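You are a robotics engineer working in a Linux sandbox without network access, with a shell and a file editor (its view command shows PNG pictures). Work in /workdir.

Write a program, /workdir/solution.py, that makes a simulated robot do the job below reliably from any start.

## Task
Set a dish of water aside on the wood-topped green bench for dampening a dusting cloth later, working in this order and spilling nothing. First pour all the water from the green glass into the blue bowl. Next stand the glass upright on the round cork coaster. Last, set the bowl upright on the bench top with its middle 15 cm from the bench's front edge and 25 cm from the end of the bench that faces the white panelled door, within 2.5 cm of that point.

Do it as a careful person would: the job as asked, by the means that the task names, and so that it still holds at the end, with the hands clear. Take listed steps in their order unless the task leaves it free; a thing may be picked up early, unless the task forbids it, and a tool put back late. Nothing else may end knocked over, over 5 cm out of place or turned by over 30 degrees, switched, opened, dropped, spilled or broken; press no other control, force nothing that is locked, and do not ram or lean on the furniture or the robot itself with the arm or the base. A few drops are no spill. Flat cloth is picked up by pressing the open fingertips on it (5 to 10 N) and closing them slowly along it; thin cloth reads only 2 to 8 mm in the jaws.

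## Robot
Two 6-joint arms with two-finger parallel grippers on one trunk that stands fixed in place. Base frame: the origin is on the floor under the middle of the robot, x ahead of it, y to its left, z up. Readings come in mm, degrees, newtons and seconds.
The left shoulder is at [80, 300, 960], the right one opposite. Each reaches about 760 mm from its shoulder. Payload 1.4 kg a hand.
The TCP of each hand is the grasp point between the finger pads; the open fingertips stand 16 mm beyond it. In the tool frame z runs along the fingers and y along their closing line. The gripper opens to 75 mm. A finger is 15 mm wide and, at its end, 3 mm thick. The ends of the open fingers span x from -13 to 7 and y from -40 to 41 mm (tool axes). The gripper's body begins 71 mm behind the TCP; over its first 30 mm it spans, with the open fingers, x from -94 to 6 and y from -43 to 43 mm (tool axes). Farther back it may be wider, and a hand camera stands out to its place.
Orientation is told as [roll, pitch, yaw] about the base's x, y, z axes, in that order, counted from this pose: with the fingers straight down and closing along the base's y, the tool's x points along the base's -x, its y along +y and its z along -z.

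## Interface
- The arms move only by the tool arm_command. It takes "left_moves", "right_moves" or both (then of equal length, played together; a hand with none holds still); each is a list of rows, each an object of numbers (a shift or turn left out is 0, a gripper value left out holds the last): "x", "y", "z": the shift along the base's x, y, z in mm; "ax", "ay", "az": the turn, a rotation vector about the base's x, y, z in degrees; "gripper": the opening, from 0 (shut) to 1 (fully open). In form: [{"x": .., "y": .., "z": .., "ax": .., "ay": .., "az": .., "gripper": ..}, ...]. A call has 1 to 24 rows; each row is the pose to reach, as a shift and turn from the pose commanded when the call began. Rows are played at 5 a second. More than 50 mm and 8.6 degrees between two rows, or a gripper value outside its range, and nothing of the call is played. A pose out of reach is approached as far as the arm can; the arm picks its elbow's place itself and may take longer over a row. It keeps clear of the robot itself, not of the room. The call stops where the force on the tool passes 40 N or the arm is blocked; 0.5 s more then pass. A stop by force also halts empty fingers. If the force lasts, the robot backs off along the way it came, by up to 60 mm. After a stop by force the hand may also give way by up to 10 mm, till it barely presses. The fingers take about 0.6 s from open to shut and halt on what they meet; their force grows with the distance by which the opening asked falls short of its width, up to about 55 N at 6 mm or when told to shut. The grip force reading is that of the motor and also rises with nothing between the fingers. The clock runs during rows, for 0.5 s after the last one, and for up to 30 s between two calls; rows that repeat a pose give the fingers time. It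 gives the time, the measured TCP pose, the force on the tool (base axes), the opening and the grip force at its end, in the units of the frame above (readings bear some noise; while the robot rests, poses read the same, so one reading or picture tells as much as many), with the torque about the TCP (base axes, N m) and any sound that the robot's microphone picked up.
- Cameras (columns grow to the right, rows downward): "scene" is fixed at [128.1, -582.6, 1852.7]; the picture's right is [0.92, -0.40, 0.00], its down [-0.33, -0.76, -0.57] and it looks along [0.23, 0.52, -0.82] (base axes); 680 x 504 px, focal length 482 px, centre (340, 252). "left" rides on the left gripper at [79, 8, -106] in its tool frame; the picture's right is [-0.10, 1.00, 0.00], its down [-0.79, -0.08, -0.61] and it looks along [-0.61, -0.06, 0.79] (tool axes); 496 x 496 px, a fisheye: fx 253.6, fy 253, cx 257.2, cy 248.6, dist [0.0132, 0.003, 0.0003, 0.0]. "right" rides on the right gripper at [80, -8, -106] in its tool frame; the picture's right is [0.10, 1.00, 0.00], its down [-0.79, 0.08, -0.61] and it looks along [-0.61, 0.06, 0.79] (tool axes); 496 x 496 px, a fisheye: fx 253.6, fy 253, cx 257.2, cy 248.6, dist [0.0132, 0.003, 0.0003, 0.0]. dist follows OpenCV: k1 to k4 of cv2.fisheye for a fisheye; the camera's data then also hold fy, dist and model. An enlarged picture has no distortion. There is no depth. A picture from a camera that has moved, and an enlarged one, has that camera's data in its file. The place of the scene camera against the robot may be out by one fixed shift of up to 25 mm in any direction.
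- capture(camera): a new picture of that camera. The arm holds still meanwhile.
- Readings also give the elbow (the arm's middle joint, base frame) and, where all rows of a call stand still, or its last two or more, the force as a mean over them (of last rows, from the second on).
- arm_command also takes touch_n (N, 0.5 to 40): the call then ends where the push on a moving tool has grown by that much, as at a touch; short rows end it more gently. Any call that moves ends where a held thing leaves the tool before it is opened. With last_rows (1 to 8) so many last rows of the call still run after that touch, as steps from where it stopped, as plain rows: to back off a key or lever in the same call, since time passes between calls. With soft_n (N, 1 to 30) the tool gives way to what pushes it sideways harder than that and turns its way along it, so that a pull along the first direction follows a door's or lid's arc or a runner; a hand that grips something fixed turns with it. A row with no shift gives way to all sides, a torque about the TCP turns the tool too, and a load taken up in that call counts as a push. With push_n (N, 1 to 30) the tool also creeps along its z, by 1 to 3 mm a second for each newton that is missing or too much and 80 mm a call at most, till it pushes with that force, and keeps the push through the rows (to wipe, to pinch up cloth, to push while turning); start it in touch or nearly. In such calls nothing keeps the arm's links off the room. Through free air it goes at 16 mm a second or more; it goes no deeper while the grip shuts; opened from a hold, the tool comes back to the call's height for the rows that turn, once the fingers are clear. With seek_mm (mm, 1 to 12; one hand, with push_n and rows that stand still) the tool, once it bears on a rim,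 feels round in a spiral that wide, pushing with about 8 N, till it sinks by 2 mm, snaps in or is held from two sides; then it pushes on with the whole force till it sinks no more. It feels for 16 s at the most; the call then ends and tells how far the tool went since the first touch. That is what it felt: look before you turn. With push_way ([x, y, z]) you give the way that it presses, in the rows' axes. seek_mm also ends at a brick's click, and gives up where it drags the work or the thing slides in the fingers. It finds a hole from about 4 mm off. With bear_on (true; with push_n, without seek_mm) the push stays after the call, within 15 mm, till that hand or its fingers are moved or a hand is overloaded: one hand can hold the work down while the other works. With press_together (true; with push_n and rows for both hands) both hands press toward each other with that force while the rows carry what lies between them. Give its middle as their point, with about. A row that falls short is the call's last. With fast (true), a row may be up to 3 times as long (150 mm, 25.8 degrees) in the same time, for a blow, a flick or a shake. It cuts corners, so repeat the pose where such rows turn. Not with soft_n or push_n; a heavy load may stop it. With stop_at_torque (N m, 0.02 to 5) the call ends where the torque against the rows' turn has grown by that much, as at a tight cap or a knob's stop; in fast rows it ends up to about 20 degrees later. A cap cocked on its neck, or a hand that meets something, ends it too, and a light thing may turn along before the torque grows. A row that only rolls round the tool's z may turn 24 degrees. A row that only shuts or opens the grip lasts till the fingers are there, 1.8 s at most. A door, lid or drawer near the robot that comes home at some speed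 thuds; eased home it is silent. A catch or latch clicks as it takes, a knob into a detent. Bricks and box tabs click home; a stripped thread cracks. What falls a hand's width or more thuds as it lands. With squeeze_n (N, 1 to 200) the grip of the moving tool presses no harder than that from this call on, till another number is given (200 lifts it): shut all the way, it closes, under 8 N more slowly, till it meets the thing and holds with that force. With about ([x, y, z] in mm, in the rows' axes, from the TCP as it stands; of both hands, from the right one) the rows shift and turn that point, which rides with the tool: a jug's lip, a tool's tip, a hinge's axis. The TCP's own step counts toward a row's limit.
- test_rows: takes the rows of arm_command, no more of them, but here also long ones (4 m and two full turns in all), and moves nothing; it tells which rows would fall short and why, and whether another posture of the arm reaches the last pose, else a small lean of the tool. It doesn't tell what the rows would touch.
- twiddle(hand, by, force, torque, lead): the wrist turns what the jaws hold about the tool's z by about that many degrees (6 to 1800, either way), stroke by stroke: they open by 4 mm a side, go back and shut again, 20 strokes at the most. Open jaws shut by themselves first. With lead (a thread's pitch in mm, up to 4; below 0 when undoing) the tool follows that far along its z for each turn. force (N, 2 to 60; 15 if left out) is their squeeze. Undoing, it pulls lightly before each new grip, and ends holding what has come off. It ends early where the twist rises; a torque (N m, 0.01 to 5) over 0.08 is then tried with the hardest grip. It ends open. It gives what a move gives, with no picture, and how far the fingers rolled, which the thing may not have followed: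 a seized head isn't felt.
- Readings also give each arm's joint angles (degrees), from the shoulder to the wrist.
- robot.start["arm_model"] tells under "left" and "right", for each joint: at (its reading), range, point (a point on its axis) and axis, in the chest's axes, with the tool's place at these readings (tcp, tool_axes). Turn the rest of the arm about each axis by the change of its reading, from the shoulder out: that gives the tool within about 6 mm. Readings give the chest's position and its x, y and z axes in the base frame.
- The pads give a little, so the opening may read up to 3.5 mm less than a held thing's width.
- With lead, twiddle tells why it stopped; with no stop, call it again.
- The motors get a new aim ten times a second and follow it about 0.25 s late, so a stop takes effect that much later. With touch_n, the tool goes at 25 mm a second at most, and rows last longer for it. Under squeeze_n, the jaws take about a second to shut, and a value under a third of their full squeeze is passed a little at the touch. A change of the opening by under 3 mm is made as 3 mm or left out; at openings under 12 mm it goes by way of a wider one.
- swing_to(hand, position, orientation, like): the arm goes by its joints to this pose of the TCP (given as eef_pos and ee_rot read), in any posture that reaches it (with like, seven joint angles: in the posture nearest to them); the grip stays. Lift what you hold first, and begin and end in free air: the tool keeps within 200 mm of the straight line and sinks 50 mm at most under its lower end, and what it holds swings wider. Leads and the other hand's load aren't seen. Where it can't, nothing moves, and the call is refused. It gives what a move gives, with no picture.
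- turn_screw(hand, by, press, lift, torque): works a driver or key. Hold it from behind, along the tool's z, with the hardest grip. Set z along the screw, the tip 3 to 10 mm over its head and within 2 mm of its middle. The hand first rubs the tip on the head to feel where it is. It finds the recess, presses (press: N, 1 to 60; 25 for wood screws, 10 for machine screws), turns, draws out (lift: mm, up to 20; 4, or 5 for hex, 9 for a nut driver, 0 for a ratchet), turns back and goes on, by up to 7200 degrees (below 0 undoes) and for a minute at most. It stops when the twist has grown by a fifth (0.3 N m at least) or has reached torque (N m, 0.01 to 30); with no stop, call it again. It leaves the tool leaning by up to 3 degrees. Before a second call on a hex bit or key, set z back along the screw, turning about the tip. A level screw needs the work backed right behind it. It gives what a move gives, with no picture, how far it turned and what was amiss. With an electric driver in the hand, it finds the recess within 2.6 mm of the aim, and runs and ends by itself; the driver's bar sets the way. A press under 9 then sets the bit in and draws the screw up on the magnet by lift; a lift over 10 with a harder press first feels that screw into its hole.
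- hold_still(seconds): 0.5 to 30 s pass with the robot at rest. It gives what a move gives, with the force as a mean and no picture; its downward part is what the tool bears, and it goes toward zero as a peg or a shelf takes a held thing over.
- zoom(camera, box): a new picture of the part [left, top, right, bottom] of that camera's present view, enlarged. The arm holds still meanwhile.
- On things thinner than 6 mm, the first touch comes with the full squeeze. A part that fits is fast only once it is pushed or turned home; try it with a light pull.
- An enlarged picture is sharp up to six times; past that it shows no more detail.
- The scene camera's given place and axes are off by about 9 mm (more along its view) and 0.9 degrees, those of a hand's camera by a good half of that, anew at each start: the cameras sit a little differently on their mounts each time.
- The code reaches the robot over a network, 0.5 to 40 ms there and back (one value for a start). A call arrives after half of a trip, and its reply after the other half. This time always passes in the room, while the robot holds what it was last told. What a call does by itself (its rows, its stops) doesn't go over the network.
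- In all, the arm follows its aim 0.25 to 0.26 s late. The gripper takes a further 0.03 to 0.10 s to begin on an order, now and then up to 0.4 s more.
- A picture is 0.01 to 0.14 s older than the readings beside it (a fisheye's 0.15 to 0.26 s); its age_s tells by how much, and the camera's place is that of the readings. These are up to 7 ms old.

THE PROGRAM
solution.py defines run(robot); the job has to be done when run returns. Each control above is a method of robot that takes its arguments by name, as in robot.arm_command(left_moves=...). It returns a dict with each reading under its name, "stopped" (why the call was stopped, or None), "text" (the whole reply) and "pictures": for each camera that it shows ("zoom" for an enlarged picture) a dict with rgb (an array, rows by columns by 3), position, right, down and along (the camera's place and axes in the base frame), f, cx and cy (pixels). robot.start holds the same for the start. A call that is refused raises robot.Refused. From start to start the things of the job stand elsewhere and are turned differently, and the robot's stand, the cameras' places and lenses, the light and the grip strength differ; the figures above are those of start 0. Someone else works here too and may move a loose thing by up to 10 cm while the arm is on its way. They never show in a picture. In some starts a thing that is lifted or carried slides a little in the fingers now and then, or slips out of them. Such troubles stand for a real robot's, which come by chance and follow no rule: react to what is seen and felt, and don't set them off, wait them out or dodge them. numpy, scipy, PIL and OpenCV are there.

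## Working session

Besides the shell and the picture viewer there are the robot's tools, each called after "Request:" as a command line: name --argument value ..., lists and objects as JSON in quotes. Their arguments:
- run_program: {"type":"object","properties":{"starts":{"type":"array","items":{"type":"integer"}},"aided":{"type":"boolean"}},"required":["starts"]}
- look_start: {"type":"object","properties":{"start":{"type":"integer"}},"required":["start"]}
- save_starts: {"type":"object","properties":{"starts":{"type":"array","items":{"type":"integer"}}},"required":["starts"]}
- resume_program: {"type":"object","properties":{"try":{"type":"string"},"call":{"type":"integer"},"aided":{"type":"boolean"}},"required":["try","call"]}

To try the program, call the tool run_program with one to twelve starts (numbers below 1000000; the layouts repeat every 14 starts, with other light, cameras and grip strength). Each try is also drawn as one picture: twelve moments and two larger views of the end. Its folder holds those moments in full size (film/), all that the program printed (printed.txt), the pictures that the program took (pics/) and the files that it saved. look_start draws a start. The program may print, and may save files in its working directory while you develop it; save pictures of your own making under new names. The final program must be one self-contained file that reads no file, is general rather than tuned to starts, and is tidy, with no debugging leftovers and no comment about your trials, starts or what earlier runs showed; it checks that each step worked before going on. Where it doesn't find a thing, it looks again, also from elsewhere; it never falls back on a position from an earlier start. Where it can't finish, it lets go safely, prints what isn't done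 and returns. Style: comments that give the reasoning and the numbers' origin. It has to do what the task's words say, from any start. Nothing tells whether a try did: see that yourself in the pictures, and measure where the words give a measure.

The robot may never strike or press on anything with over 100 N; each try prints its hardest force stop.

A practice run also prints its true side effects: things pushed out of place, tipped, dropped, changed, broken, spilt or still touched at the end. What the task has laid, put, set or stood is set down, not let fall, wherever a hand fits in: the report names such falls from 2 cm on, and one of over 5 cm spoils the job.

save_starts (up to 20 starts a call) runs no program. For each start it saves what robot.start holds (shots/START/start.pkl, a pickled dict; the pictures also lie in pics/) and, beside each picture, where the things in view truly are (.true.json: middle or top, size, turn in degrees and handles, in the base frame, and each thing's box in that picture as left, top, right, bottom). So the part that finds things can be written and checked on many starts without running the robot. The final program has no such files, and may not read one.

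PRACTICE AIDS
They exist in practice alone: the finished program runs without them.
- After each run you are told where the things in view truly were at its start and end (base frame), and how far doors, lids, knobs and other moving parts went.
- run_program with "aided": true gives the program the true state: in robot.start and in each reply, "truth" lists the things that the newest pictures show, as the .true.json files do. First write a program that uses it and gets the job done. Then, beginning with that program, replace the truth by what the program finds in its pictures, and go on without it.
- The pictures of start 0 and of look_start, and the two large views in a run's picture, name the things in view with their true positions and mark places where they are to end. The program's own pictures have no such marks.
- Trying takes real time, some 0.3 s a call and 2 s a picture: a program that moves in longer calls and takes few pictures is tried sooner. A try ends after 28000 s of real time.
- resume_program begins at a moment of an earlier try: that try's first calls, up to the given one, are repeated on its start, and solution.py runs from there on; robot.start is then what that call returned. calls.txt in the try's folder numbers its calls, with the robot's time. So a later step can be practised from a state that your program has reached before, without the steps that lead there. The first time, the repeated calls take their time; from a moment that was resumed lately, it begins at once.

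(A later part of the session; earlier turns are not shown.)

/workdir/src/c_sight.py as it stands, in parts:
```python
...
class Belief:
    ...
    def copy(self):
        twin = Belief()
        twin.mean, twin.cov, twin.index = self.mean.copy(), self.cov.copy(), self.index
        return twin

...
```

```bash
cd /workdir && sed -n 1130,1653p solution.py
```

```text
        world = self.world
        offsets = np.pad(grid(*[np.arange(-200, 201, 5)] * 2), ((0, 0), (0, 1)))
        spots = world.ground(near + offsets[np.argsort(norm(offsets))])
        base = thing.rings[0, 0]
        free = world.in_bench(spots)[:, :2].min(1) > base + 10 + margin / 2
        for other in world.things:
            if other.known and other is not thing:
                apart = norm((spots - world.foot(other))[:, :2]) - other.radius - margin * (not other.flat)
                if other.flat:
                    free &= (apart > base + 3) | (apart < -base) & (thing is world.glass)
                else:
                    free &= apart > thing.radius + 5
        return spots[np.argmax(free)]

    def stands(self, grip, foot):
        """Ways to take or leave the thing at foot, best first: (merit, spin, way out in the tool frame)."""
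        spins, steep = grid(SPINS, [angle for angle in (0, 30, 55) if grip.dip + angle < 90]).T
        ways = -about(1, steep)[..., 2]
        q = grip.joints(foot, spins[:, None], np.linspace(0, STANDOFF, 4)[:, None] * ways[:, None])
        lifted = grip.joints(foot + CARRY_HEIGHT * UP, spins)
        room = np.minimum(self.room(grip.arm, q, ignore=[grip.thing]).min(1),
                          self.room(grip.arm, lifted, grip, [grip.thing, self.world.coaster]) + 10)
        merit = merit_of(room, q) - 0.05 * steep - 0.01 * np.abs(q[:, 0] - grip.arm.q).max(1)
        return [(merit[k], spins[k], ways[k]) for k in np.argsort(-merit) if room[k] > 4]

    def places(self, grip, goal):
        """As stands, with a shift added: at the end of the arm's reach, up to 18 mm short of goal will do."""
        options = []
        for short in (0, 6, 12, 18):
            aside = -short * heading(azimuth_of(goal - grip.arm.posture().shoulder))
            options += [(merit - short, spin, way, aside) for merit, spin, way in self.stands(grip, goal + aside)[:2]]
        return sorted(options, key=lambda option: -option[0])

    def approach(self, arm, thing, later_merit):
        """The grip that also suits what is to follow, with its spin, its way out and a route; or None."""
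        foot, options = self.world.foot(thing), []
        for grip in (side_grips if thing is self.world.glass else rim_grips)(arm, thing):
            stands = self.stands(grip, foot)[:3]
            later = later_merit(grip) if stands else -np.inf
            options += [(merit + later, grip, spin, way) for merit, spin, way in stands if later > -np.inf]
        for _, grip, spin, way in sorted(options, key=lambda option: -option[0])[:8]:
            legs = self.free_route(arm, grip.joints(foot, spin, STANDOFF * way))
            if legs:
                return grip, spin, way, legs
        return None

    def pours(self, grip):
        """Ways to pour, best first: (merit, azimuth, spin, extra height). The hand stays beside the stream."""
        if grip.dip > 50:
            return []  # the lower finger would lie in it
        spins, across, extra = grid(SPINS[::2], (-90, -75, -60, -45, 45, 60, 75, 90), (0, 10, 20)).T
        azimuths, bowl = spins - across, self.world.foot(self.world.bowl)
        q = grip.pouring(bowl, azimuths[:, None], spins[:, None], extra[:, None], np.linspace(0, POUR[-1, 0], 8))
        able = joint_room(q).min(1) > 3
        q, azimuths, spins, extra = q[able], azimuths[able], spins[able], extra[able]
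        # The glass's own way past the bowl is set by POUR. A low pour and a short carry are safest.
        room = np.minimum(self.room(grip.arm, q, ignore=[grip.thing]),
                          self.room(grip.arm, q, grip, [grip.thing, self.world.bowl])).min(1)
        far = norm(bowl - 120 * heading(azimuths) - self.world.foot(grip.thing))
        merit = merit_of(room, q) - 0.3 * extra - 0.015 * far
        return [(merit[k], azimuths[k], spins[k], extra[k]) for k in np.argsort(-merit) if room[k] > 10]

    def route(self, arm, start, goal, stops, joints_of, held=None):
        """Shortest clear way from start to goal by way of any of the stops, as joint paths, one a leg.

        Legs are checked only once the shortest way uses them. Near its ends a way may have as
        little room as these have. None if there is no way.
        """
        states = np.vstack([start, goal, stops])
        q = joints_of(states)
        gaps, posture = self.gaps(arm, q, held), arm.posture(q)
        marks = np.hstack([posture.tcp, posture.wrist / 2, posture.axes[..., 0] * 80])
        if gaps[1, -1] <= 0:
            return None

        def leg(a, b, margin):
            path = joints_of(np.linspace(states[a], states[b], int(norm(marks[a] - marks[b]) / 12) + 3))
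            tcp = arm.posture(path).tcp
            need = np.minimum(*[gaps[end] - 3 + 0.15 * norm(tcp - posture.tcp[end])[:, None] for end in (0, 1)])
            return path if np.all(self.gaps(arm, path, held) >= np.minimum(need, margin)) else None

        for margin in (35, 20, 10):  # a moving tool strays by some 10 mm; more room is taken where there is any
            usable = (gaps.min(1) >= margin) | (np.arange(len(states)) < 2)
            cost = np.where(usable & usable[:, None], cdist(marks, marks) + 50, np.inf)  # a stop costs 50 mm
            legs = {}
            for _ in range(300):
                distances, before = dijkstra(cost, indices=0, return_predecessors=True)
                if not np.isfinite(distances[1]):
                    break
                way = [1]
                while way[0]:
                    way.insert(0, before[way[0]])
                for a, b in zip(way, way[1:]):
                    if (a, b) not in legs:
                        legs[a, b] = leg(a, b, margin)
                    if legs[a, b] is None:
                        cost[a, b] = cost[b, a] = np.inf
                        break
                else:
                    return [legs[pair] for pair in zip(way, way[1:])]
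        return None

    def free_route(self, arm, goal):
        """For the empty hand, by its joints."""
        ends = arm.posture(np.array([arm.q, goal]))
        stops = [arm.joints_for(ends.tcp + up * UP - back * ends.axes[..., 2], ends.axes)
                 for up, back in grid((0, 50, 110, 180), (0, 60))[1:]]
        stops.append(arm.q + self.random.normal((0, -15, 5, -5, 0, 0), 10, (60, 6)))  # drawn in toward the shoulder
        least, most = (250, -70, 1030, -50, 0), (600, 70, 1330, 50, 80)  # anywhere over the bench
        reach, azimuth, height, swing, dip = self.random.uniform(least, most, (120, 5)).T
        tcp = ARM_BASE[arm.side] * [1, 1, 0] + reach[:, None] * heading(azimuth) + height[:, None] * UP
        stops.append(arm.joints_for(tcp, tool_axes(azimuth + swing, dip)))
        return self.route(arm, arm.q, goal, np.vstack(stops), lambda q: q)

    def carry_route(self, grip, foot, spin):
        """For a thing held upright; the stops are (x, y, z, spin). Over things only where there is no way round."""
        here, axes = self.world.frame(grip.thing)
        ends = np.array([np.r_[here, azimuth_of(axes[:, 0])], np.r_[foot, spin]])
        for heights in ([CARRY_HEIGHT], [CARRY_HEIGHT, 100, 170]):
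            stops = ends[0] + self.random.uniform(0, 1, (150, 1)) * (ends[1] - ends[0])
            stops += self.random.normal(0, (70, 70, 0, 30), (150, 4))
            stops = np.vstack([np.repeat(ends, 8, 0), stops])
            stops[:, 2] = BENCH_HEIGHT + self.random.choice(heights, len(stops))
            over_bench = self.world.in_bench(stops[:, :3])[:, :2].min(1) > grip.thing.radius
            legs = self.route(grip.arm, *ends, stops[over_bench], lambda s: grip.joints(s[:, :3], s[:, 3]), grip)
            if legs:
                return legs
        return None


# ---------------------------------------------------------------- the job

BOWL_GOAL = (150.0, 250.0)  # bench frame: from the front edge and from the end by the door
BOWL_TOLERANCE = 12.0  # half of what is allowed; the rest is for the error of the look
HOP = 75.0  # between two looks while a hand is down among the things
MOVED = 9.0  # three times the error of a look, and less than the room that a plan leaves
GLASS_WEIGHT, BOWL_WEIGHT, WATER_WEIGHT = 2.6, 3.0, 0.7  # first guesses; the arm's sag corrects them


class Job:
    """The three steps, and the taking, carrying and putting down that they are made of."""

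    def __init__(self, robot):
        self.link = Link(robot)
        self.left, self.right = Arm(self.link, "left"), Arm(self.link, "right")
        self.world = World(self.link, [self.left, self.right])
        self.planner = Planner(self.world)
        self.grip = None  # how the thing in hand sat there when the present plan was made
        self.way_out = -UP  # tool frame
        self.pour_path = None  # joint sets from upright to full tilt, while the glass is tilted
        self.poured = False

    # Looking

    def watch(self, *cameras):
        """Look, and have the plan made anew if it no longer fits what is seen."""
        world = self.world
        before = {thing: world.foot(thing) for thing in world.things if thing.known}
        world.look(*cameras)
        if self.grip:
            self.check_hold()
        for thing in world.things:
            if thing.lost:
                raise Changed(f"the {thing.name} is gone from its place")
            if thing.seen and not thing.holder and norm(world.foot(thing) - before.get(thing, np.inf)) > MOVED:
                raise Changed(f"the {thing.name} has moved")

    def look_at(self, arm, target):
        """Raise the hand to where its camera sees the point, and look."""
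        for q in self.planner.views(arm, target)[:4]:
            legs = self.planner.free_route(arm, q)
            if legs:
                for leg in legs:
                    self.go(arm, leg)
                self.world.look("scene", arm.name)
                return

    def find(self, thing):
        """Look from ever new places till the thing is seen: near where it was, then all over the bench."""
        world = self.world
        arms = [arm for arm in (self.left, self.right) if not (self.grip and self.grip.arm is arm)]
        for k, (x, y) in enumerate(np.tile(grid((150, 350), (750, 350, 1000)), (2, 1))):
            if thing.seen:
                return True
            thing.known = thing.known and k < 3  # three looks at the old place, then it is given up
            target = world.foot(thing) if thing.known else world.on_bench(x, y)
            # Mostly the nearer hand looks, now and then the other.
            far = [norm(arm.posture().shoulder - target) + self.planner.random.uniform(0, 300) for arm in arms]
            self.look_at(arms[np.argmin(far)], target)
        return thing.seen

    def need(self, *things):
        for thing in things:
            if (thing.lost or not thing.known) and not self.find(thing):
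                raise GiveUp(f"the {thing.name} is nowhere to be seen")

    def confirm(self, thing):
        """Where a hand hid the thing in the last look, the other makes sure that it is still in its place."""
        before = self.world.foot(thing)
        if not self.find(thing) or norm(self.world.foot(thing) - before) > MOVED:
            raise Changed(f"the {thing.name} is not where it was")

    def survey(self):
        """Find the bench and the things. Views from several postures also tell the arms' errors."""
        world = self.world
        world.look("scene")
        for arm, along in ((self.left, 900), (self.right, 100), (self.left, 500), (self.right, 500)):
            if not world.front_known:  # the arms hide its edge
                self.look_at(arm, world.on_bench(200, along))
        for arm, along in ((self.right, 350), (self.left, 800), (self.right, 100), (self.left, 450)):
            self.look_at(arm, world.on_bench(200, along))
        if not world.end_known:
            raise GiveUp("the edges of the bench are nowhere to be seen")
        self.need(world.glass, world.bowl, world.coaster)
        if not world.can.known:
            self.find(world.can)
        self.planner.blind = False
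        return True

    # Moving

    def go(self, arm, path, within=8.0):
        """Move, slowly with a load or among the things, and check that the arm got there."""
        path = np.reshape(path, (-1, 6))
        if self.grip and self.grip.arm is arm:
            arm.move(path, 13, 4)  # 65 mm a second, at which the water hardly stirs
        elif self.planner.low(arm, path).any():
            arm.move(path, 16, 5)
        else:
            arm.move(path)
        if arm.miss(path[-1]) > 35:  # more than sag and friction can account for
            raise Interrupted("the arm fell short")
        arm.settle(path[-1], within)

    def follow(self, arm, legs):
        """Go along a route; among the things in hops, with a look before each."""
        for path in legs:
            steps = np.r_[0, norm(np.diff(arm.posture(path).tcp, axis=0))] * self.planner.low(arm, path)
            count = math.ceil(steps.sum() / HOP)
            hops = np.ceil(np.cumsum(steps) / max(steps.sum(), 1) * count - 1e-6)
            for hop in np.split(path, np.flatnonzero(np.diff(hops[1:])) + 2):
                self.go(arm, hop)
                self.watch("scene", arm.name)

    # Holding

    def present_grip(self, thing):
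        return Grip(thing.holder, thing, *self.world.own_pose(thing))

    def holding(self):
        return self.grip and self.grip.thing.fits(self.grip.arm.width)

    def check_hold(self):
        """A small slide only calls for a new plan; after a large one the thing is put down and taken anew."""
        arm, thing = self.grip.arm, self.grip.thing
        grip = self.present_grip(thing)
        if not self.holding():
            raise Interrupted(f"the {thing.name} has slipped out")
        # In the top ninth of its height, part of each pad is beyond the rim.
        if -grip.foot @ grip.rest[:, 2] > thing.height * 8 / 9 or abs(grip.dip - self.grip.dip) > 15:
            raise Interrupted(f"the {thing.name} has slid too far in the fingers")
        if arm.weight < GLASS_WEIGHT / 2:  # the arm sags less than under even the lightest load
            raise Interrupted(f"the {thing.name} is dragging on the bench")
        if norm(grip.foot - self.grip.foot) > MOVED:
            raise Changed(f"the {thing.name} has slid in the fingers")

    def take(self, thing, goal, later_merit):
        """Unless it is held already, lift the thing: if it can, with the hand that is nearer to goal.

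        Gives the grip, or None if there is none that suits what is to follow.
        """
        if self.grip and self.grip.thing is not thing:
            self.recover()
        if not thing.holder:
            self.need(thing)
            arms = sorted((self.left, self.right), key=lambda arm: norm(arm.posture().shoulder - goal))
            for arm, other in (arms, arms[::-1]):
                plan = self.planner.approach(arm, thing, later_merit)
                if not plan:  # the other arm may be in the way, so it turns to its own side
                    self.look_at(other, self.world.ground(other.posture().shoulder + (350, 400 * other.side, 0)))
                    plan = self.planner.approach(arm, thing, later_merit)
                if plan:
                    self.seize(*plan)
                    break
            else:
                return None
        self.grip = self.present_grip(thing)
        return self.grip

    def seize(self, grip, spin, way, legs):
        """Go to the standoff, close in on the thing, grip it and lift it."""
        arm, thing = grip.arm, grip.thing
        self.way_out = way
        self.follow(arm, legs)
        # The glass has 5 mm to spare on each side, so the aim is put right twice on the way in.
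        for far, near in ((STANDOFF, 35), (35, 0)):
            path = grip.joints(self.world.foot(thing), spin, np.linspace(far, near, 5)[:, None] * way)
            if not joint_room(path).min() > 0:
                raise Changed("the grip is out of reach after all")
            self.go(arm, path[0], within=2)
            self.go(arm, path[1:], within=2)
            self.watch(arm.name)
        arm.grip(0)
        if not thing.fits(arm.width):
            raise Interrupted(f"the fingers have missed the {thing.name}")
        foot = self.world.foot(thing)
        self.world.attach(thing, arm, spin)
        self.grip = self.present_grip(thing)
        self.lift(foot, spin)

    def lift(self, foot, spin):
        """Take up the weight bit by bit while rising, or the soft arm would sag and drag the thing."""
        grip, arm = self.grip, self.grip.arm
        is_glass = grip.thing is self.world.glass
        weight = (GLASS_WEIGHT if is_glass else BOWL_WEIGHT) + WATER_WEIGHT * (is_glass != self.poured)
        arm.weight_at = grip.foot + 0.4 * grip.thing.height * grip.rest[:, 2]
        path = grip.joints(foot + np.linspace(0, CARRY_HEIGHT, 9)[1:, None] * UP, spin)
        arm.play(path, weight)
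        arm.settle(path[-1], 4)
        self.watch(arm.name, "scene")

    def put_down(self, foot, spin):
        """Stand the held thing at foot, let go of it and draw the hand back."""
        grip, arm = self.grip, self.grip.arm
        height = min((self.world.foot(grip.thing) - foot)[2], 6)
        if height == 6:
            self.go(arm, grip.joints(foot + height * UP, spin), within=3)
        # The joints give by over 10 mm a newton. So with the load no longer made up for, the thing
        # surely rests on the surface, and an aim 5 mm too low presses by a mere half newton.
        arm.play(grip.joints(foot + np.linspace(height - 1, -5, 8)[:, None] * UP, spin), weight=0)
        self.let_go(arm)

    def let_go(self, arm):
        """Open the fingers and draw them back the way that was planned as clear."""
        arm.weight, arm.trim = 0.0, np.zeros(6)
        arm.play([arm.q])  # slack, so that the hand doesn't spring away
        if self.grip:
            self.world.detach(self.grip.thing)
            self.grip = None
        arm.grip(JAW_MM)
        if arm.width < JAW_MM - 3:
            raise GiveUp("the fingers don't open")
        posture = arm.posture()
        back = np.linspace(0, STANDOFF, 6)[1:, None] * (posture.axes @ self.way_out)
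        path = arm.joints_for(posture.tcp + back, posture.axes)
        self.go(arm, np.vstack([arm.q, path[joint_room(path) > 0]]))

    def stand(self, goal):
        """Carry the held thing to the place that goal() names, and leave it there."""
        grip, arm = self.grip, self.grip.arm
        for _, spin, way, aside in self.planner.places(grip, goal())[:6]:
            legs = self.planner.carry_route(grip, goal() + aside + CARRY_HEIGHT * UP, spin)
            if legs:
                break
        else:
            raise Interrupted(f"held like this, the {grip.thing.name} cannot be brought to its place")
        self.follow(arm, legs)
        self.grip, self.way_out = self.present_grip(grip.thing), way
        self.go(arm, self.grip.joints(goal() + aside + CARRY_HEIGHT * UP, spin), within=3)
        self.put_down(goal() + aside, spin)

    def carry(self, thing, goal):
        """Take the thing and stand it at goal(); False if no hand can do both."""
        if not self.take(thing, goal(), lambda grip: best(self.planner.places(grip, goal()))):
            return False
        arm = self.grip.arm
        self.stand(goal)
        self.world.look(arm.name)
        self.look_at(arm, goal())
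        return True

    def fetch(self, *things):
        """Bring the first of the things that is awkward to reach to where both hands have room at it."""
        middle = self.world.on_bench(120, self.world.in_bench(np.zeros(3))[1])
        for thing in things:
            spot = self.planner.free_spot(thing, middle, margin=90)
            if norm(spot - self.world.foot(thing)) > 40 and self.carry(thing, lambda: spot):
                return
        raise GiveUp(f"no hand can do that with the {things[-1].name} from where it stands")

    def recover(self):
        """After a mishap: put down what is held at the nearest free spot, and get the hands clear."""
        world = self.world
        if self.holding():
            self.untilt()
            world.look("scene", self.grip.arm.name)
            self.grip = self.present_grip(self.grip.thing)
            foot, axes = world.frame(self.grip.thing)
            spot, spin = self.planner.free_spot(self.grip.thing, foot), azimuth_of(axes[:, 0])
            if not joint_room(self.grip.joints(spot, spin)) > 0:
                raise GiveUp(f"the {self.grip.thing.name} cannot be put down")
            if norm((spot - foot)[:2]) > 1:
                self.go(self.grip.arm, self.grip.joints(np.r_[spot[:2], max(foot[2], spot[2] + 6)], spin))
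            self.put_down(spot, spin)
        self.pour_path = None
        for arm in (self.left, self.right):
            if arm.width < JAW_MM - 3 or self.grip and self.grip.arm is arm:
                self.let_go(arm)
        world.look("scene", "left", "right")

    # The steps

    def pour(self):
        """One try at emptying the glass into the bowl; the glass stays in the hand."""
        world, planner = self.world, self.planner
        if self.poured:
            return True
        self.need(world.bowl, world.coaster)

        def later_merit(grip):  # a grip that cannot reach the coaster as well is a last resort
            return best(planner.pours(grip)) + max(best(planner.places(grip, self.on_coaster())), -60)

        grip = self.take(world.glass, self.on_coaster(), later_merit)
        if not grip:
            self.fetch(world.bowl, world.glass)
            return False
        arm = grip.arm
        for _, azimuth, spin, extra in planner.pours(grip)[:6]:
            start = arm.posture(grip.pouring(world.foot(world.bowl), azimuth, spin, extra, 0.0))
            legs = planner.carry_route(grip, start.tcp + start.axes @ grip.foot, spin)
            if legs:
                break
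        else:
            raise Interrupted("held like this, the glass cannot be poured from")
        self.follow(arm, legs)

        def tilted(tilts):
            return self.present_grip(world.glass).pouring(world.foot(world.bowl), azimuth, spin, extra, tilts)

        full, empty = POUR[-1, 0], min(arm.weight, GLASS_WEIGHT)
        self.pour_path = tilted(np.linspace(0, full, 20))
        try:
            # 3 degrees a row give a calm stream. The hold is checked at 15 degrees, where a glass that
            # has slid down to the bench would still right itself, and at 30, before any water can run.
            for tilt in (15.0, 30.0):
                arm.play(tilted(np.linspace(tilt - 15, tilt, 6)))
                arm.settle(tilted(tilt), 4)
                self.watch("scene", arm.name)
            self.confirm(world.bowl)
            arm.play(tilted(np.arange(30, 73, 3.0)))
            arm.play(tilted(np.linspace(74.5, full, 16)), weight=empty)
            arm.settle(tilted(full), 6)
            self.link.call("hold_still", seconds=3)  # for the last of the water to run out
            world.look("scene", arm.name)
            # The wall flares by 3 degrees, so at 100 it slopes down well enough to leave no water.
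            self.poured = angle_between(world.frame(world.glass)[1][:, 2], UP) > 100
        except Changed:
            self.untilt()
            raise
        self.untilt()
        self.watch("scene", arm.name)
        return self.poured

    def untilt(self):
        """Turn the glass back upright along the way that it came."""
        if self.pour_path is not None:
            reached = np.argmin(norm(self.pour_path - self.grip.arm.q))
            self.grip.arm.move(self.pour_path[reached::-1], 20, 6, within=4)
            self.pour_path = None

    def on_coaster(self):
        return self.world.ground(self.world.foot(self.world.coaster))

    def bowl_goal(self):
        return self.world.on_bench(*BOWL_GOAL)

    def bring(self, thing, goal, tolerance):
        """True once the thing has been seen to stand at goal(); else one try at getting it there."""
        if not thing.holder and self.find(thing) and norm((self.world.foot(thing) - goal())[:2]) < tolerance:
            for arm in (self.left, self.right):
                if self.planner.low(arm, arm.q):  # a mishap has left it among the things
                    self.look_at(arm, goal())
            return True
        if not self.carry(thing, goal):
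            self.fetch(thing)
        return False

    def stand_glass(self):
        """One try at standing the glass on the coaster; True once it is seen there."""
        self.need(self.world.coaster)
        glass, coaster = self.world.glass, self.world.coaster
        return self.bring(glass, self.on_coaster, coaster.radius - glass.rings[0, 0])  # wholly on it

    def set_bowl(self):
        """The same for the bowl. The glass is checked before and after, since it has to stay on the coaster."""
        bowl = self.world.bowl
        return (bowl.holder or self.stand_glass()) and self.bring(bowl, self.bowl_goal, BOWL_TOLERANCE)

    def persist(self, step):
        """Repeat a step till it reports success. Each repeat starts from what is seen then."""
        mishaps, in_order = 0, True
        for _ in range(30):
            try:
                if not in_order:
                    self.recover()
                    in_order = True
                if step():
                    return
            except Changed:
                continue
            except Interrupted as mishap:
                mishaps, in_order = mishaps + 1, False
                if mishaps > 8:
                    raise GiveUp(str(mishap))
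        raise GiveUp("it did not come right in many tries")


def run(robot):
    job = Job(robot)
    steps = [("pouring the water into the bowl", job.pour),
             ("standing the glass on the coaster", job.stand_glass),
             ("setting the bowl at its place", job.set_bowl)]
    try:
        job.persist(job.survey)
        while steps:
            job.persist(steps[0][1])
            steps.pop(0)
        print("Done: the water is in the bowl, the glass on the coaster and the bowl at its place.")
    except (GiveUp, Interrupted, robot.Refused) as reason:
        print(f"Not done: {', '.join(name for name, _ in steps)}; {reason}.")
        try:
            job.recover()
        except (GiveUp, Interrupted, robot.Refused) as reason:
            print(f"The hands could not be cleared; {reason}.")
```

```bash
cd /workdir && ls runs/033_start3001 && cat runs/033_start3001/printed.txt; for r in runs/033_*; do echo $r $(wc -l < $r/calls.txt) $(cat $r/printed.txt | head -3); done
```

```text
calls.txt
film
film.png
pics
printed.txt
solution.py
Done: the water is in the bowl, the glass on the coaster and the bowl at its place.
runs/033_start3000 189 Done: the water is in the bowl, the glass on the coaster and the bowl at its place.
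runs/033_start3001 165 Done: the water is in the bowl, the glass on the coaster and the bowl at its place.
runs/033_start3002 124 Done: the water is in the bowl, the glass on the coaster and the bowl at its place.
runs/033_start3003 128 Done: the water is in the bowl, the glass on the coaster and the bowl at its place.
runs/033_start3004 151 Done: the water is in the bowl, the glass on the coaster and the bowl at its place.
runs/033_start3005 139 Done: the water is in the bowl, the glass on the coaster and the bowl at its place.
runs/033_start3006 178 Done: the water is in the bowl, the glass on the coaster and the bowl at its place.
runs/033_start3007 134 Done: the water is in the bowl, the glass on the coaster and the bowl at its place.
runs/033_start3008 144 Done: the water is in the bowl, the glass on the coaster and the bowl at its place.
runs/033_start3009 132 Done: the water is in the bowl, the glass on the coaster and the bowl at its place.
runs/033_start3010 157 Done: the water is in the bowl, the glass on the coaster and the bowl at its place.
runs/033_start3011 167 Done: the water is in the bowl, the glass on the coaster and the bowl at its place.
```

```bash
cd /workdir && python3 - <<'E'
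import cv2,numpy as np
ims=[]
for n in (128,132,134,170,174,177):
    im=cv2.imread(f'runs/033_start3001/pics/{n:03d}_right.png')[40:420,20:400].copy()
    im=cv2.convertScaleAbs(im,alpha=1.6)
    cv2.putText(im,str(n),(3,18),0,.7,(0,255,255),2); ims.append(im)
cv2.imwrite('tmp/a.png',np.vstack([np.hstack(ims[:3]),np.hstack(ims[3:])]))
E
python3 dev/wv.py runs/031_* 2>&1; cp tmp/a.png tmp/w031.png
python3 - <<'E'
import cv2,numpy as np
ims=[]
for n in (128,132,134,170,174,177):
    im=cv2.imread(f'/workdir/runs/033_start3001/pics/{n:03d}_right.png')[40:420,20:400].copy()
    im=cv2.convertScaleAbs(im,alpha=1.6)
    cv2.putText(im,str(n),(3,18),0,.7,(0,255,255),2); ims.append(im)
cv2.imwrite('/workdir/tmp/b.png',np.vstack([np.hstack(ims[:3]),np.hstack(ims[3:])]))
E
```

```text
(no output)
```

View /workdir/tmp/b.png

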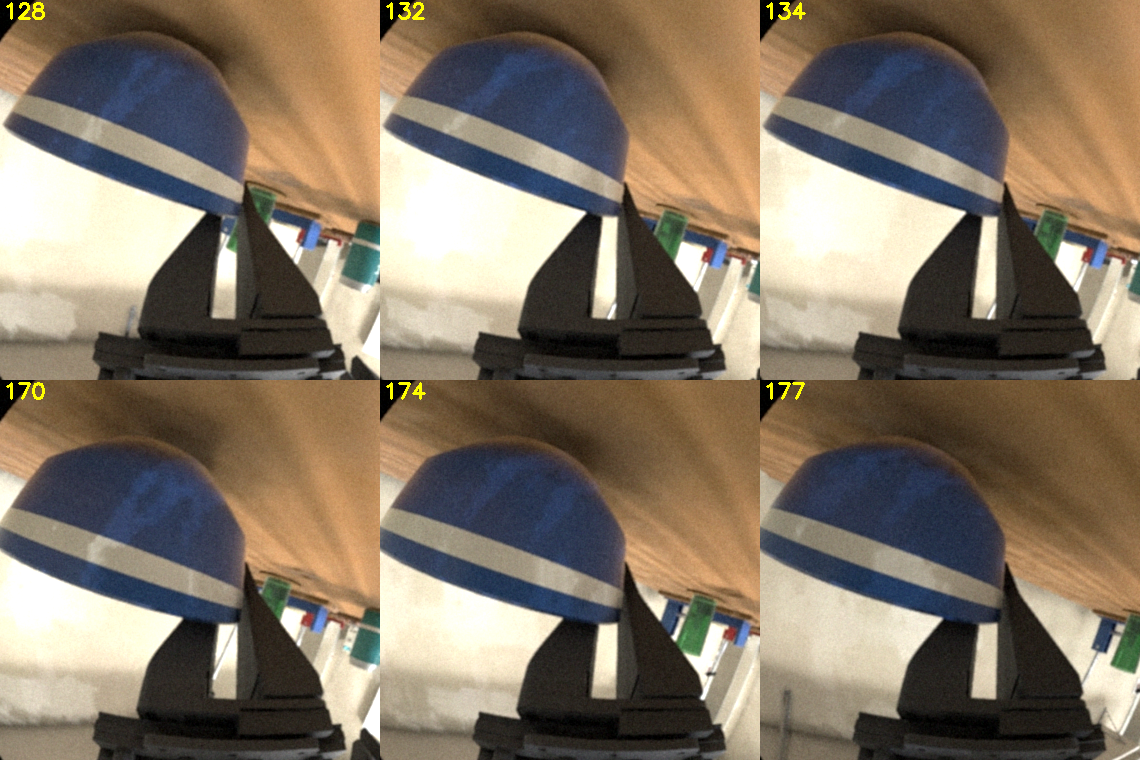

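View /workdir/tmp/w031.png

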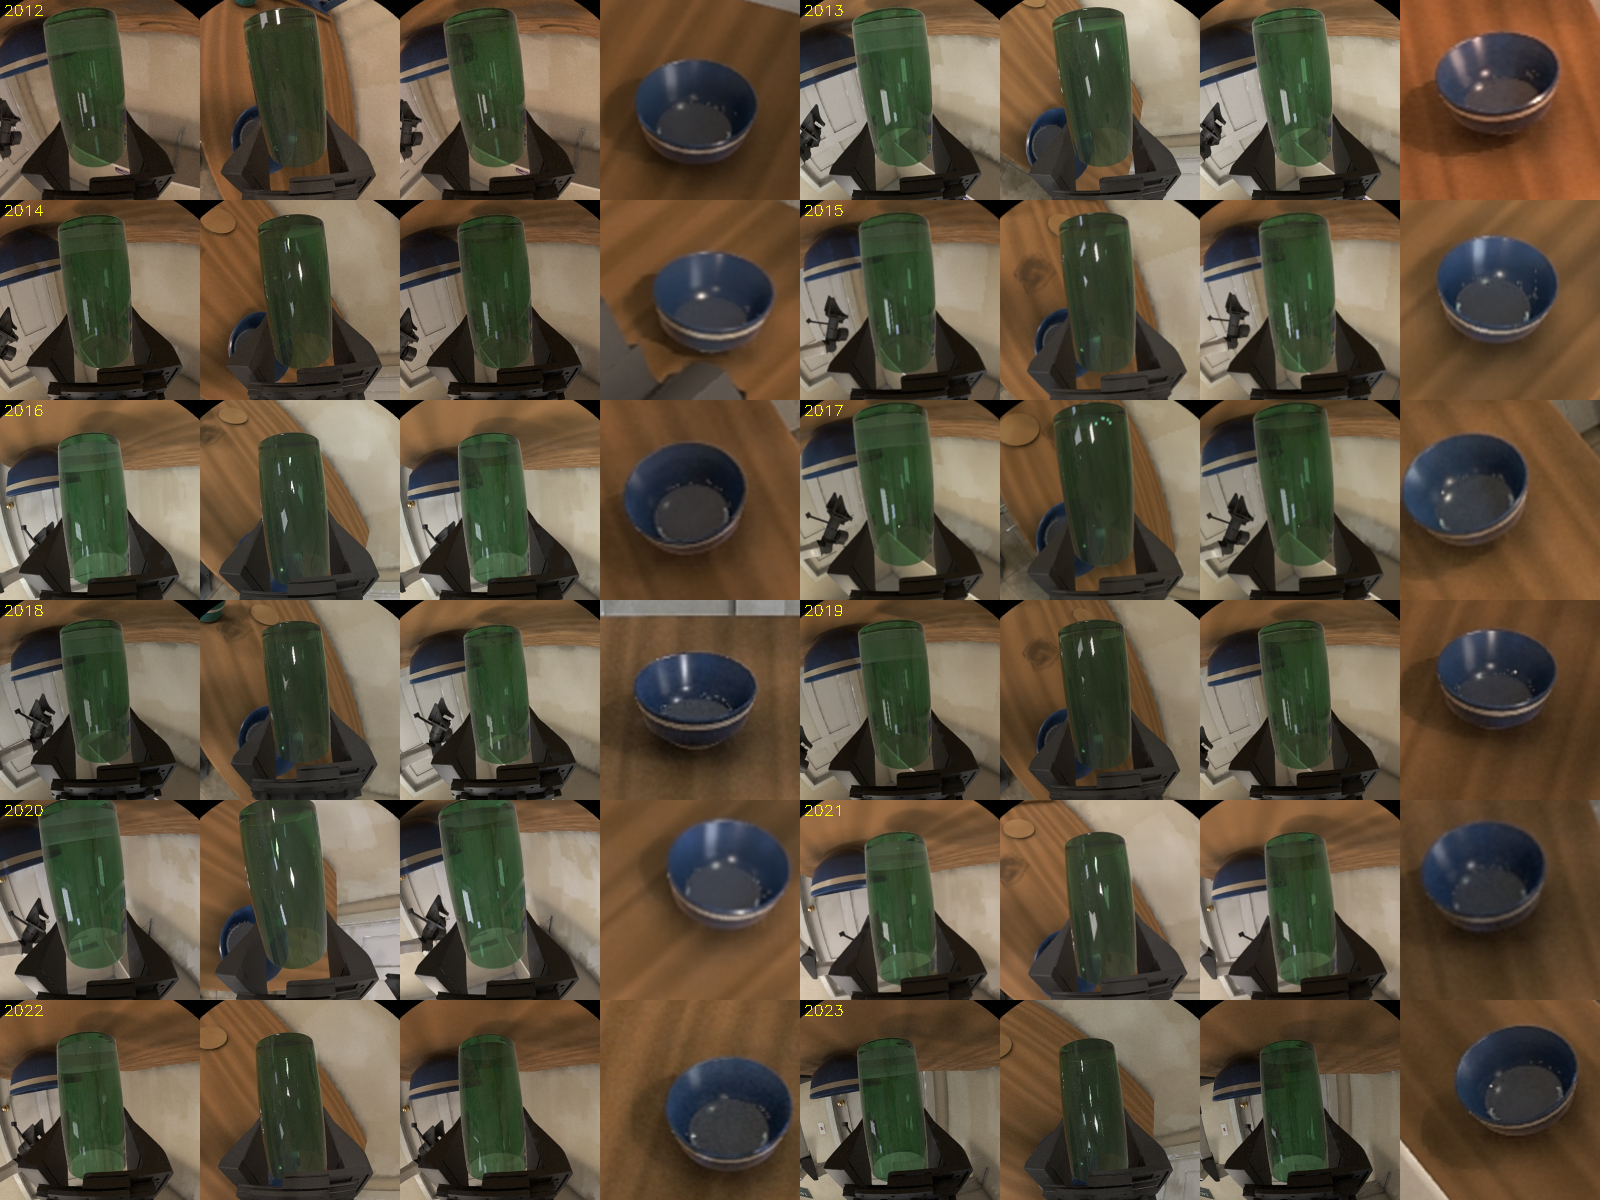

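```bash
cd /workdir && sed -n 330,760p solution.py
```

```text
        weights = np.linspace(self.weight, self.weight if weight is None else weight, len(rows) + 1)[1:]
        sags = weights[:, None] * self.sag(rows)
        aims = rows - sags - self.trim
        lead, leads = np.zeros(6), []  # each joint is led by its friction while it moves
        for step in np.diff(np.vstack([self.q, rows]), axis=0):
            lead = np.clip(lead + 4 * step, -FRICTION, FRICTION)
            leads.append(lead)
        targets = aims + leads
        for piece in np.array_split(np.arange(len(rows)), math.ceil(len(rows) / (CALL_ROWS - 4))):
            last = piece[-1]
            # At the end the lead comes off, or the joint would creep on. But a call that ends with
            # the tool truly 80 mm off its command counts as blocked; where the sag comes near to
            # that, the arm comes down from a little above, so that its friction bears half a newton.
            tail = [targets[last], aims[last]]
            if norm(Posture(self.side, aims[last]).tcp - self.posture(rows[last]).tcp) > 55:
                tail = aims[last] + np.outer([-2.5, -2.5, -0.5, 1.5], np.clip(sags[last], -FRICTION, FRICTION))
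            self.weight = weights[last]
            self._command(np.vstack([targets[piece], tail]))

    def miss(self, q):
        """How far the tool is from the pose of q; a degree counts as 2 mm, as at the hand's camera."""
        pose, (tcp, axes) = Posture(self.side, q), self.pose
        return max(norm(pose.tcp - tcp), 2 * norm(turn_of(pose.axes @ axes.T)))

    def settle(self, q, within):
        """Correct the command till the tool reads within so many mm of its pose at q."""
        for _ in range(3):
            if self.miss(q) <= within:
                return
            self.learn(q)
            self.play([q])

    def learn(self, q):
        """Take the lag behind q into account: first as a wrong weight, the rest joint by joint.

        Both are capped at a few degrees, so that a hand that is held up never presses hard.
        """
        lag = np.clip(self.q - q, -4, 4)
        if self.weight:
            sag = self.sag(q)
            extra = float(sag @ lag / (sag @ sag))
            self.weight = max(self.weight + extra, 0.1)
            lag = lag - extra * sag
        self.trim = np.clip(self.trim + 0.8 * lag, -2.5, 2.5)

    def move(self, path, step_mm=30, step_degrees=6, within=None):
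        """Go along a joint path from where the arm is."""
        path = np.vstack([self.q, np.reshape(path, (-1, 6))])
        if not self.weight and np.abs(path[-1] - path[0]).max() > 20:  # a trim holds only nearby
            self.trim = np.zeros(6)
        self.play(resample(self.side, path, step_mm, step_degrees))
        if within:
            self.settle(path[-1], within)

    def grip(self, width):
        self._call("arm_command", **{self.name + "_moves": [{"gripper": width / JAW_MM}] * 2})



# ---------------------------------------------------------------- what things look like

# The bench frame has its origin on the top at the front corner by the door, x to the wall and y
# along the front edge. The robot faces the bench, with the door to its right. Sizes of the
# furniture and of the things are measured from their outlines in pictures.
BENCH_HEIGHT, BENCH_DEPTH, BENCH_SLAB = 900.0, 576.5, 30.0
WORK_LENGTH = 1150.0  # of the bench from the door end that is within the arms' reach
PRESS = np.array([[(180, 962, 0), (550, 1105, 22)],  # the can press that is fixed to it: corners of its board,
                  [(208, 987, 0), (550, 1085, 112)],  # its body
                  [(440, 987, 0), (550, 1085, 600)]], float)  # and its lever

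# Straight stretches of an open finger's outline as its hand's camera sees it, tool frame.
FINGER_EDGES = np.array([[(-33.4, 37.5, -21.7), (-12.0, 37.5, 9.8)],
                         [(6.5, 39.9, 12.9), (6.5, 43.5, -7.6)],
                         [(6.5, 46.0, -16.3), (6.5, 56.6, -41.7)]])

# A tint is a set of weights on log red, green and blue that gives more inside an outline than
# outside it, and the pixels by which the blurred edge then reads too far in.
WOOD_TINT, FINGER_TINT = ((1.0, -1.0, 0.0), 0.4), ((-0.1, -0.1, -0.1), 0.0)
STRIPE = 11.0  # wider than the pale band round the bowl, which must not pass for its rim


class Thing:
    """A round thing, given as rings of (radius, height)."""

    def __init__(self, name, rings, tint, widths=None):
        self.name, self.rings, self.tint = name, np.array(rings, float), tint
        self.widths = widths  # the least and the most that the fingers read when they hold it
        self.radius, self.height = self.rings.max(0)
        self.flat = self.height < 10
        self.holder = None  # the arm in whose tool frame its pose is kept, else the base frame
        self.rest = np.eye(3)  # its axes in that frame, but for a small estimated tilt
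        self.known = False
        self.seen = self.missed = False  # in the last look: found; place in plain view but empty

    @property
    def lost(self):
        return self.missed and not self.seen

    def fits(self, width):
        return self.widths[0] < width < self.widths[1]

    def surface(self, count):
        return np.concatenate([radius * circle(count) + height * UP for radius, height in self.rings])

    def rim_points(self, feet, eye):
        """For many standing places at once, 24 points round the outline and the way out of it at each."""
        middles = feet + self.height / 2 * UP
        ray = unit(middles - eye)[:, None]
        side = unit(np.cross(ray, UP) + 1e-9)
        turns = circle(12) @ about(2, 15).T
        out = turns[:, :1] * side + turns[:, 1:2] * np.cross(side, ray)
        radial = out * [1, 1, 0]
        rings = self.rings[np.argmax(out[..., 2:] * self.rings[:, 1] + norm(radial)[..., None] * self.rings[:, 0], -1)]
        points = feet[:, None] + rings[..., 1:] * UP + rings[..., :1] * unit(radial)
        points, out = (np.concatenate([a, (a + np.roll(a, 1, 1)) / 2], 1)
                       for a in (points, unit(radial if self.flat else out)))
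        if self.flat:
            points = feet[:, None] + self.radius * unit(out) + self.height * UP
        return points, unit(out)

    def outline(self, eye, count=48):
        """Points evenly spread along the outline seen from eye, and its direction there; own frame."""
        points = self.surface(72)
        ahead = unit(points.mean(0) - eye)
        side = unit(np.cross(ahead, UP) + 1e-9)
        depth = np.maximum((points - eye) @ ahead, 1.0)
        flat = (points - eye) @ np.transpose([side, np.cross(ahead, side)]) / depth[:, None]
        hull = cv2.convexHull((1000 * flat).astype(np.float32), returnPoints=False)[:, 0]
        following = np.roll(hull, -1)
        done = np.r_[0, np.cumsum(norm(flat[following] - flat[hull]))]
        part, k = np.modf(np.interp((np.arange(count) + 0.5) / count * done[-1], done, np.arange(len(done))))
        start, end = points[hull[k.astype(int)]], points[following[k.astype(int)]]
        return start + part[:, None] * (end - start), end - start


def outward(rays, directions, middle):
    """Unit vectors across an outline and across the rays to it, away from the body's middle."""
    normals = unit(np.cross(directions, rays))
    return -normals * np.sign(normals @ middle)[:, None]


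def colour_maps(logs, wood):
    """How much each pixel looks like each thing, 0 to 1.

    Hues are log ratios counted from those of the bench's wood, which takes out the camera's
    colour cast. As (green/red, blue/green) they are about: glass (0.5, 0), bowl (0.55, 0.75),
    the can's print (1, 0.4), its lid and all that is grey (0.25, 0.35), cupboard (0.37, 0.3).
    Cork is barely yellower than the wood, but brighter, and is told by the step at its rim.
    """
    green, blue = logs[..., 1] - logs[..., 0] - wood[0], logs[..., 2] - logs[..., 1] - wood[1]
    return {"bench": ramp(green, 0.16, 0.06),
            "glass": ramp(green - blue, 0.1, 0.25) * ramp(blue, 0.32, 0.2),
            "bowl": ramp(blue, 0.42, 0.58) * ramp(green, 0.1, 0.3),
            "can": ramp(blue, 0.15, 0.25) * ramp(blue, 0.6, 0.5) * (0.8 + 0.2 * ramp(green, 0.45, 0.7)),
            "coaster": (logs[..., 1] + 2 * np.clip(green, -0.1, 0.08)) / 0.15}


class View:
    """One picture, with its lens."""

    def __init__(self, camera, picture, wood=None):
        self.camera = camera
        self.origin = np.array(picture["position"], float)
        self.axes = Rotation.from_matrix(np.transpose([picture[k] for k in ("right", "down", "along")])).as_matrix()
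        self.focus = np.array([picture["f"], picture.get("fy", picture["f"])])
        self.centre = np.array([picture["cx"], picture["cy"]])
        self.bend = picture["dist"] if picture.get("model") == "fisheye" else None
        # The blur takes out the grain, and the 4 keeps the logarithms of dark pixels tame.
        self.colour = cv2.GaussianBlur(picture["rgb"].astype(np.float32), (0, 0), 0.7) + 4
        if self.bend is not None:
            rows, columns = np.indices(self.colour.shape[:2])
            self.colour[np.hypot(columns - self.centre[0], rows - self.centre[1]) > 280] = np.nan  # unlit corners
        logs = np.log(self.colour)
        if wood is None:  # the bench is the reddest wide surface in the room
            hues = np.diff(logs[np.isfinite(logs[..., 0])], axis=-1)
            wood = np.median(hues[hues[:, 0] < np.percentile(hues[:, 0], 4) + 0.06], 0).astype(np.float32)
        self.wood = wood
        self.maps = colour_maps(logs, wood)

    def pixels(self, rays):
        across, depth = rays[..., :2], rays[..., 2:]
        if self.bend is None:
            return self.centre + self.focus * across / np.maximum(depth, 1e-3 * norm(rays)[..., None])
        radius = norm(across)[..., None] + 1e-12
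        angle = np.arctan2(radius, depth)
        return self.centre + self.focus * across / radius * angle * np.polyval([*self.bend[::-1], 1], angle ** 2)

    def sample(self, image, rays):
        """Values of an image along rays given as a table; NaN outside the picture."""
        return cv2.remap(image, self.pixels(rays).astype(np.float32), None, cv2.INTER_LINEAR,
                         borderMode=cv2.BORDER_CONSTANT, borderValue=(np.nan,) * 4)

    def edges(self, rays, normals, spans, tint, gap):
        """Pixels outward along each normal to where the tint steps down, not to come back within
        a gap of so many pixels; NaN where it doesn't."""
        half, more = int(2 * spans.max()) + 7, int(2 * gap)
        offsets = np.arange(-half, half + 1 + more) / 2
        angles = offsets[:, None] / self.focus[0]
        colours = self.sample(self.colour, rays[:, None] * np.cos(angles) + normals[:, None] * np.sin(angles))
        values = np.log(colours) @ tint[0]
        beyond = np.fmax.reduce(sliding_window_view(values[:, 10:-2], more + 1, 1), -1)
        places = offsets[6:2 * half - 5]
        steps = np.nan_to_num(values[:, 2:len(places) + 2] - beyond)
        nearness = np.exp(-(places / spans[:, None]) ** 2) * (np.abs(places) <= spans[:, None])
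        rows, best = np.arange(len(rays)), np.argmax(steps * nearness, 1)
        # Colours mix linearly across a blurred edge, so the share of the inner one places it finely.
        window = colours[rows[:, None], best[:, None] + np.arange(13)]
        window = window - window[:, -1:]
        share = np.sum(window * window[:, :1], -1) / (np.sum(window[:, :1] ** 2, -1) + 1e-6)
        found = places[best] + (np.clip(share, 0, 1).sum(1) - 6.5) / 2 + tint[1]
        return np.where(steps[rows, best] > 0.07, found, np.nan)


# ---------------------------------------------------------------- where things are

class Belief:
    """A joint Gaussian estimate of named groups of numbers."""

    def __init__(self):
        self.mean, self.cov, self.index = np.zeros(0), np.zeros((0, 0)), {}

    def copy(self):
        twin = Belief()
        twin.mean, twin.cov, twin.index = self.mean.copy(), self.cov.copy(), self.index
        return twin

    def reset(self, name, mean, sigma):
        if name not in self.index:
            self.index[name] = np.arange(len(sigma)) + len(self.mean)
            self.mean, self.cov = np.pad(self.mean, (0, len(sigma))), np.pad(self.cov, (0, len(sigma)))
        i = self.index[name]
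        self.mean[i] = mean
        self.cov[i] = self.cov[:, i] = 0
        self.blur(name, sigma)

    def blur(self, name, sigma):
        """Allow for changes: one spread for each number, or rows of numbers that change together."""
        changes = np.diag(sigma) if np.ndim(sigma) == 1 else sigma
        self.cov[np.ix_(self.index[name], self.index[name])] += changes.T @ changes

    def given(self, slopes, values, weights):
        """The estimate after measurements values = slopes @ numbers, and how badly they fit it."""
        known = np.linalg.inv(self.cov)
        surprise = values - slopes @ self.mean
        after = self.copy()
        after.cov = np.linalg.inv(known + (slopes.T * weights) @ slopes)
        step = after.cov @ (slopes.T @ (weights * surprise))
        after.mean += step
        return after, step @ known @ step + weights @ (surprise - slopes @ step) ** 2


# Spreads of a thing's foot (x, y, z) and tilt (two angles): as a search on an 8 mm grid places it,
# of a move by up to 100 mm, and as the fingers hold it.
STANDING_FOUND, STANDING_MOVED = np.array([6, 6, 0.3, 0.05, 0.05]), np.array([50, 50, 0.3, 0.05, 0.05])
HELD_FOUND = np.array([2, 3, 2, 1.5, 1.5])
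OUTLINE_BIAS = 1.0  # pixels


class World:
    """Keeps one estimate of the bench, the things, the cameras' mounts and the arms' errors.

    An arm's readings are off by some degrees in each joint and by a shift of the whole arm.
    The bench's edges and the things' outlines, seen from several postures, tell these errors,
    and the fingers' outlines tell how each camera sits on its hand.
    """

    def __init__(self, link, arms):
        self.link, self.arms = link, {arm.name: arm for arm in arms}
        self.glass = Thing("glass", [(27.7, -1), (33.9, 131)], ((-1.0, 1.4, -0.4), 0.9), (56, 69))
        self.bowl = Thing("bowl", [(29, 0), (42, 12), (54, 22), (57, 32), (65.2, 63)],
                          ((-0.8, 0.0, 0.3), 0.5), (1.5, 16))
        self.can = Thing("can", [(31.6, 7), (32.7, 105), (26.7, 123)], ((-1.0, 1.0, 0.0), 0.0))
        self.coaster = Thing("coaster", [(48, 5.5)], ((-1.0, 2.0, 0.0), 0.5))
        self.things = [self.glass, self.bowl, self.can, self.coaster]
        self.front_known = self.end_known = False
        self.wood, self.mounts, self.last_q = {}, {}, {}
        self.belief = Belief()
        # Till it is seen, the bench is taken to be as near as can be: just beyond hands that hang below its top.
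        fingertips = np.array([arm.pose[0] for arm in arms])
        front = np.max(fingertips[fingertips[:, 2] < BENCH_HEIGHT, 0] + 40, initial=300)
        self.belief.reset("bench", (front, -450, 0), (200, 200, 1))  # front, end, yaw
        # The spreads are the errors that the robot's description gives for its cameras and its tools.
        self.belief.reset("scene", 0, (15, 15, 15, 0.8, 0.8, 0.8))  # shift, turn
        for arm in arms:
            (tcp, axes), view = arm.pose, View(arm.name, link.robot.start["pictures"][arm.name])
            self.mounts[arm.name] = (view.origin - tcp) @ axes, axes.T @ view.axes
            self.last_q[arm.name] = arm.q
            self.belief.reset(arm.name, 0, (0.7, 0.6, 0.7, 3, 2, 2.5, 12, 6, 5))  # joints, shift
            self.belief.reset(arm.name + " camera", 0, (5, 5, 5, 0.4, 0.4, 0.4))
        for thing in self.things:
            self.belief.reset(thing.name, 0, STANDING_MOVED)

    # Frames are (origin, axes), worked out for the estimate or for a whole table of its variants.

    def numbers(self, name, state=None):
        return (self.belief.mean if state is None else state)[..., self.belief.index[name]]

    def frame(self, body, state=None):
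        """Of the bench, a tool or a thing."""
        numbers = self.numbers(body if isinstance(body, str) else body.name, state)
        if body == "bench":
            return numbers * [1, 1, 0] + BENCH_HEIGHT * UP, about(2, numbers[..., 2])
        if isinstance(body, Arm):
            posture = Posture(body.side, body.q + numbers[..., :6], numbers[..., 6:])
            return posture.tcp, posture.axes
        foot, axes = self.own_pose(body, state)
        if body.holder:
            tcp, tool = self.frame(body.holder, state)
            return tcp + apply(tool, foot), tool @ axes
        return foot, axes

    def own_pose(self, thing, state=None):
        numbers = self.numbers(thing.name, state)
        return numbers[..., :3], thing.rest @ about(0, numbers[..., 3]) @ about(1, numbers[..., 4])

    def foot(self, thing):
        return self.frame(thing)[0].copy()

    def in_bench(self, points):
        origin, axes = self.frame("bench")
        return (points - origin) @ axes

    def on_bench(self, x, y):
        origin, axes = self.frame("bench")
        return origin + np.multiply.outer(x, axes[:, 0]) + np.multiply.outer(y, axes[:, 1])

    def ground(self, points):
        """The points dropped onto the bench, or onto the coaster where that lies under them."""
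        points = np.array(points, float)
        on_coaster = self.coaster.known & (norm((points - self.foot(self.coaster))[..., :2]) < self.coaster.radius)
        points[..., 2] = BENCH_HEIGHT + self.coaster.height * on_coaster
        return points

    def camera(self, view, state=None):
        if view.camera == "scene":
            numbers = self.numbers("scene", state)
            return view.origin + numbers[..., :3], turn(numbers[..., 3:]) @ view.axes
        numbers = self.numbers(view.camera + " camera", state)
        (tcp, tool), (place, axes) = self.frame(self.arms[view.camera], state), self.mounts[view.camera]
        return tcp + apply(tool, place + numbers[..., :3]), tool @ turn(numbers[..., 3:]) @ axes

    def rays(self, view, points):
        origin, axes = self.camera(view)
        return (points - origin) @ axes

    def attach(self, thing, arm, spin):
        """From now on the thing rides with this arm's tool; its own x now heads toward spin."""
        foot, (tcp, tool) = self.foot(thing), self.frame(arm)
        thing.holder, thing.rest = arm, tool.T @ about(2, spin)
        self.belief.reset(thing.name, np.r_[(foot - tcp) @ tool, 0, 0], HELD_FOUND)

    def slips(self, thing):
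        """How a held thing may creep between two looks: by 2.5 degrees about the pads, and by a mm or two."""
        foot, rest = self.own_pose(thing)
        swivel = 2.5 * np.r_[np.radians([foot[2], 0, -foot[0]]), rest[1, :2]]
        return np.array([swivel, np.r_[2 * rest[:, 2], 0, 0], *np.diag([1, 0.3, 1, 0.3, 0.3])])

    def detach(self, thing):
        """From now on the thing stands where it is."""
        foot = self.ground(self.foot(thing))
        thing.holder, thing.rest = None, np.eye(3)
        self.belief.reset(thing.name, np.r_[foot, 0, 0], STANDING_FOUND)

    def look(self, *cameras):
        """Take a picture with each camera and bring the estimate up to date."""
        for thing in self.things:
            thing.seen = thing.missed = False
            if thing.holder:
                self.belief.blur(thing.name, self.slips(thing))
        for arm in self.arms.values():
            # Play and bending change the errors a little from one posture to the next.
            change = min(np.abs(arm.q - self.last_q[arm.name]).max() / 30, 1) ** 0.5
            self.belief.blur(arm.name, change * np.array([0.1, 0.1, 0.1, 0.5, 0.5, 0.5, 0.5, 0.5, 0.5]))
            self.last_q[arm.name] = arm.q
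        for camera in cameras:
            view = View(camera, self.link.call("capture", camera=camera)["pictures"][camera], self.wood.get(camera))
            self.wood[camera] = view.wood
            self.study(view)
        for arm in self.arms.values():
            arm.offset, arm.shift = np.split(self.numbers(arm.name), [6])

    def study(self, view):
        """Search one picture for the bench and the things, and fit all that is found to it at once."""
        if not self.front_known:
            self.front_known = view.camera == "scene" and self.find_bench_edge(view, 0)
            if not self.front_known:
                return
        for thing in self.things:  # blur and contrast make a whole outline read too wide or too narrow
            self.belief.reset(thing.name + " outline", 0, [OUTLINE_BIAS])
        prior = self.belief.copy()
        self.fit(view, [], prior)
        if not self.end_known and self.find_bench_edge(view, 1):
            self.end_known = True
            prior.mean[prior.index["bench"][1]] = self.numbers("bench")[1]
        new = [thing for thing in self.things if not thing.known]
        found = [thing for thing in self.things if self.search(view, thing, prior)]

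        def loosened(things):
            belief = prior.copy()
            for thing in things:
                belief.blur(thing.name, 4 * self.slips(thing) if thing.holder else STANDING_MOVED)
            return belief

        while True:
            # Every thing is first fitted as if it had been moved, so that a move cannot mislead the
            # fit. Then only those count as moved that the picture cannot be explained without:
            # chance lowers the misfit by 15 less than once in a hundred times.
            measured, support = self.fit(view, found, loosened(found))
            moved = [thing for thing in found if thing in new]
            while len(moved) < len(found):
                misfit = {thing: loosened(moved + [thing]).given(*measured)[1] for thing in found if thing not in moved}
                suspect = min(misfit, key=misfit.get)
                if loosened(moved).given(*measured)[1] - misfit[suspect] < 15:
                    break
                moved.append(suspect)
            # A new place is believed only where half the outline lies on the picture's edges; of a
            # held thing, the hand hides much.
            doubtful = [thing for thing in moved if support[thing] < (0.3 if thing.holder else 0.5)]
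            if not doubtful:
                break
            for thing in doubtful:
                found.remove(thing)
                thing.known = thing not in new
        self.belief = loosened(moved).given(*measured)[0]
        self.fit(view, found, loosened(moved), slacks=[0])
        for thing in found:
            thing.seen = True
            if not (thing.holder or thing.flat):
                self.belief.mean[self.belief.index[thing.name][:3]] = self.ground(self.foot(thing))

    def find_bench_edge(self, view, which):
```

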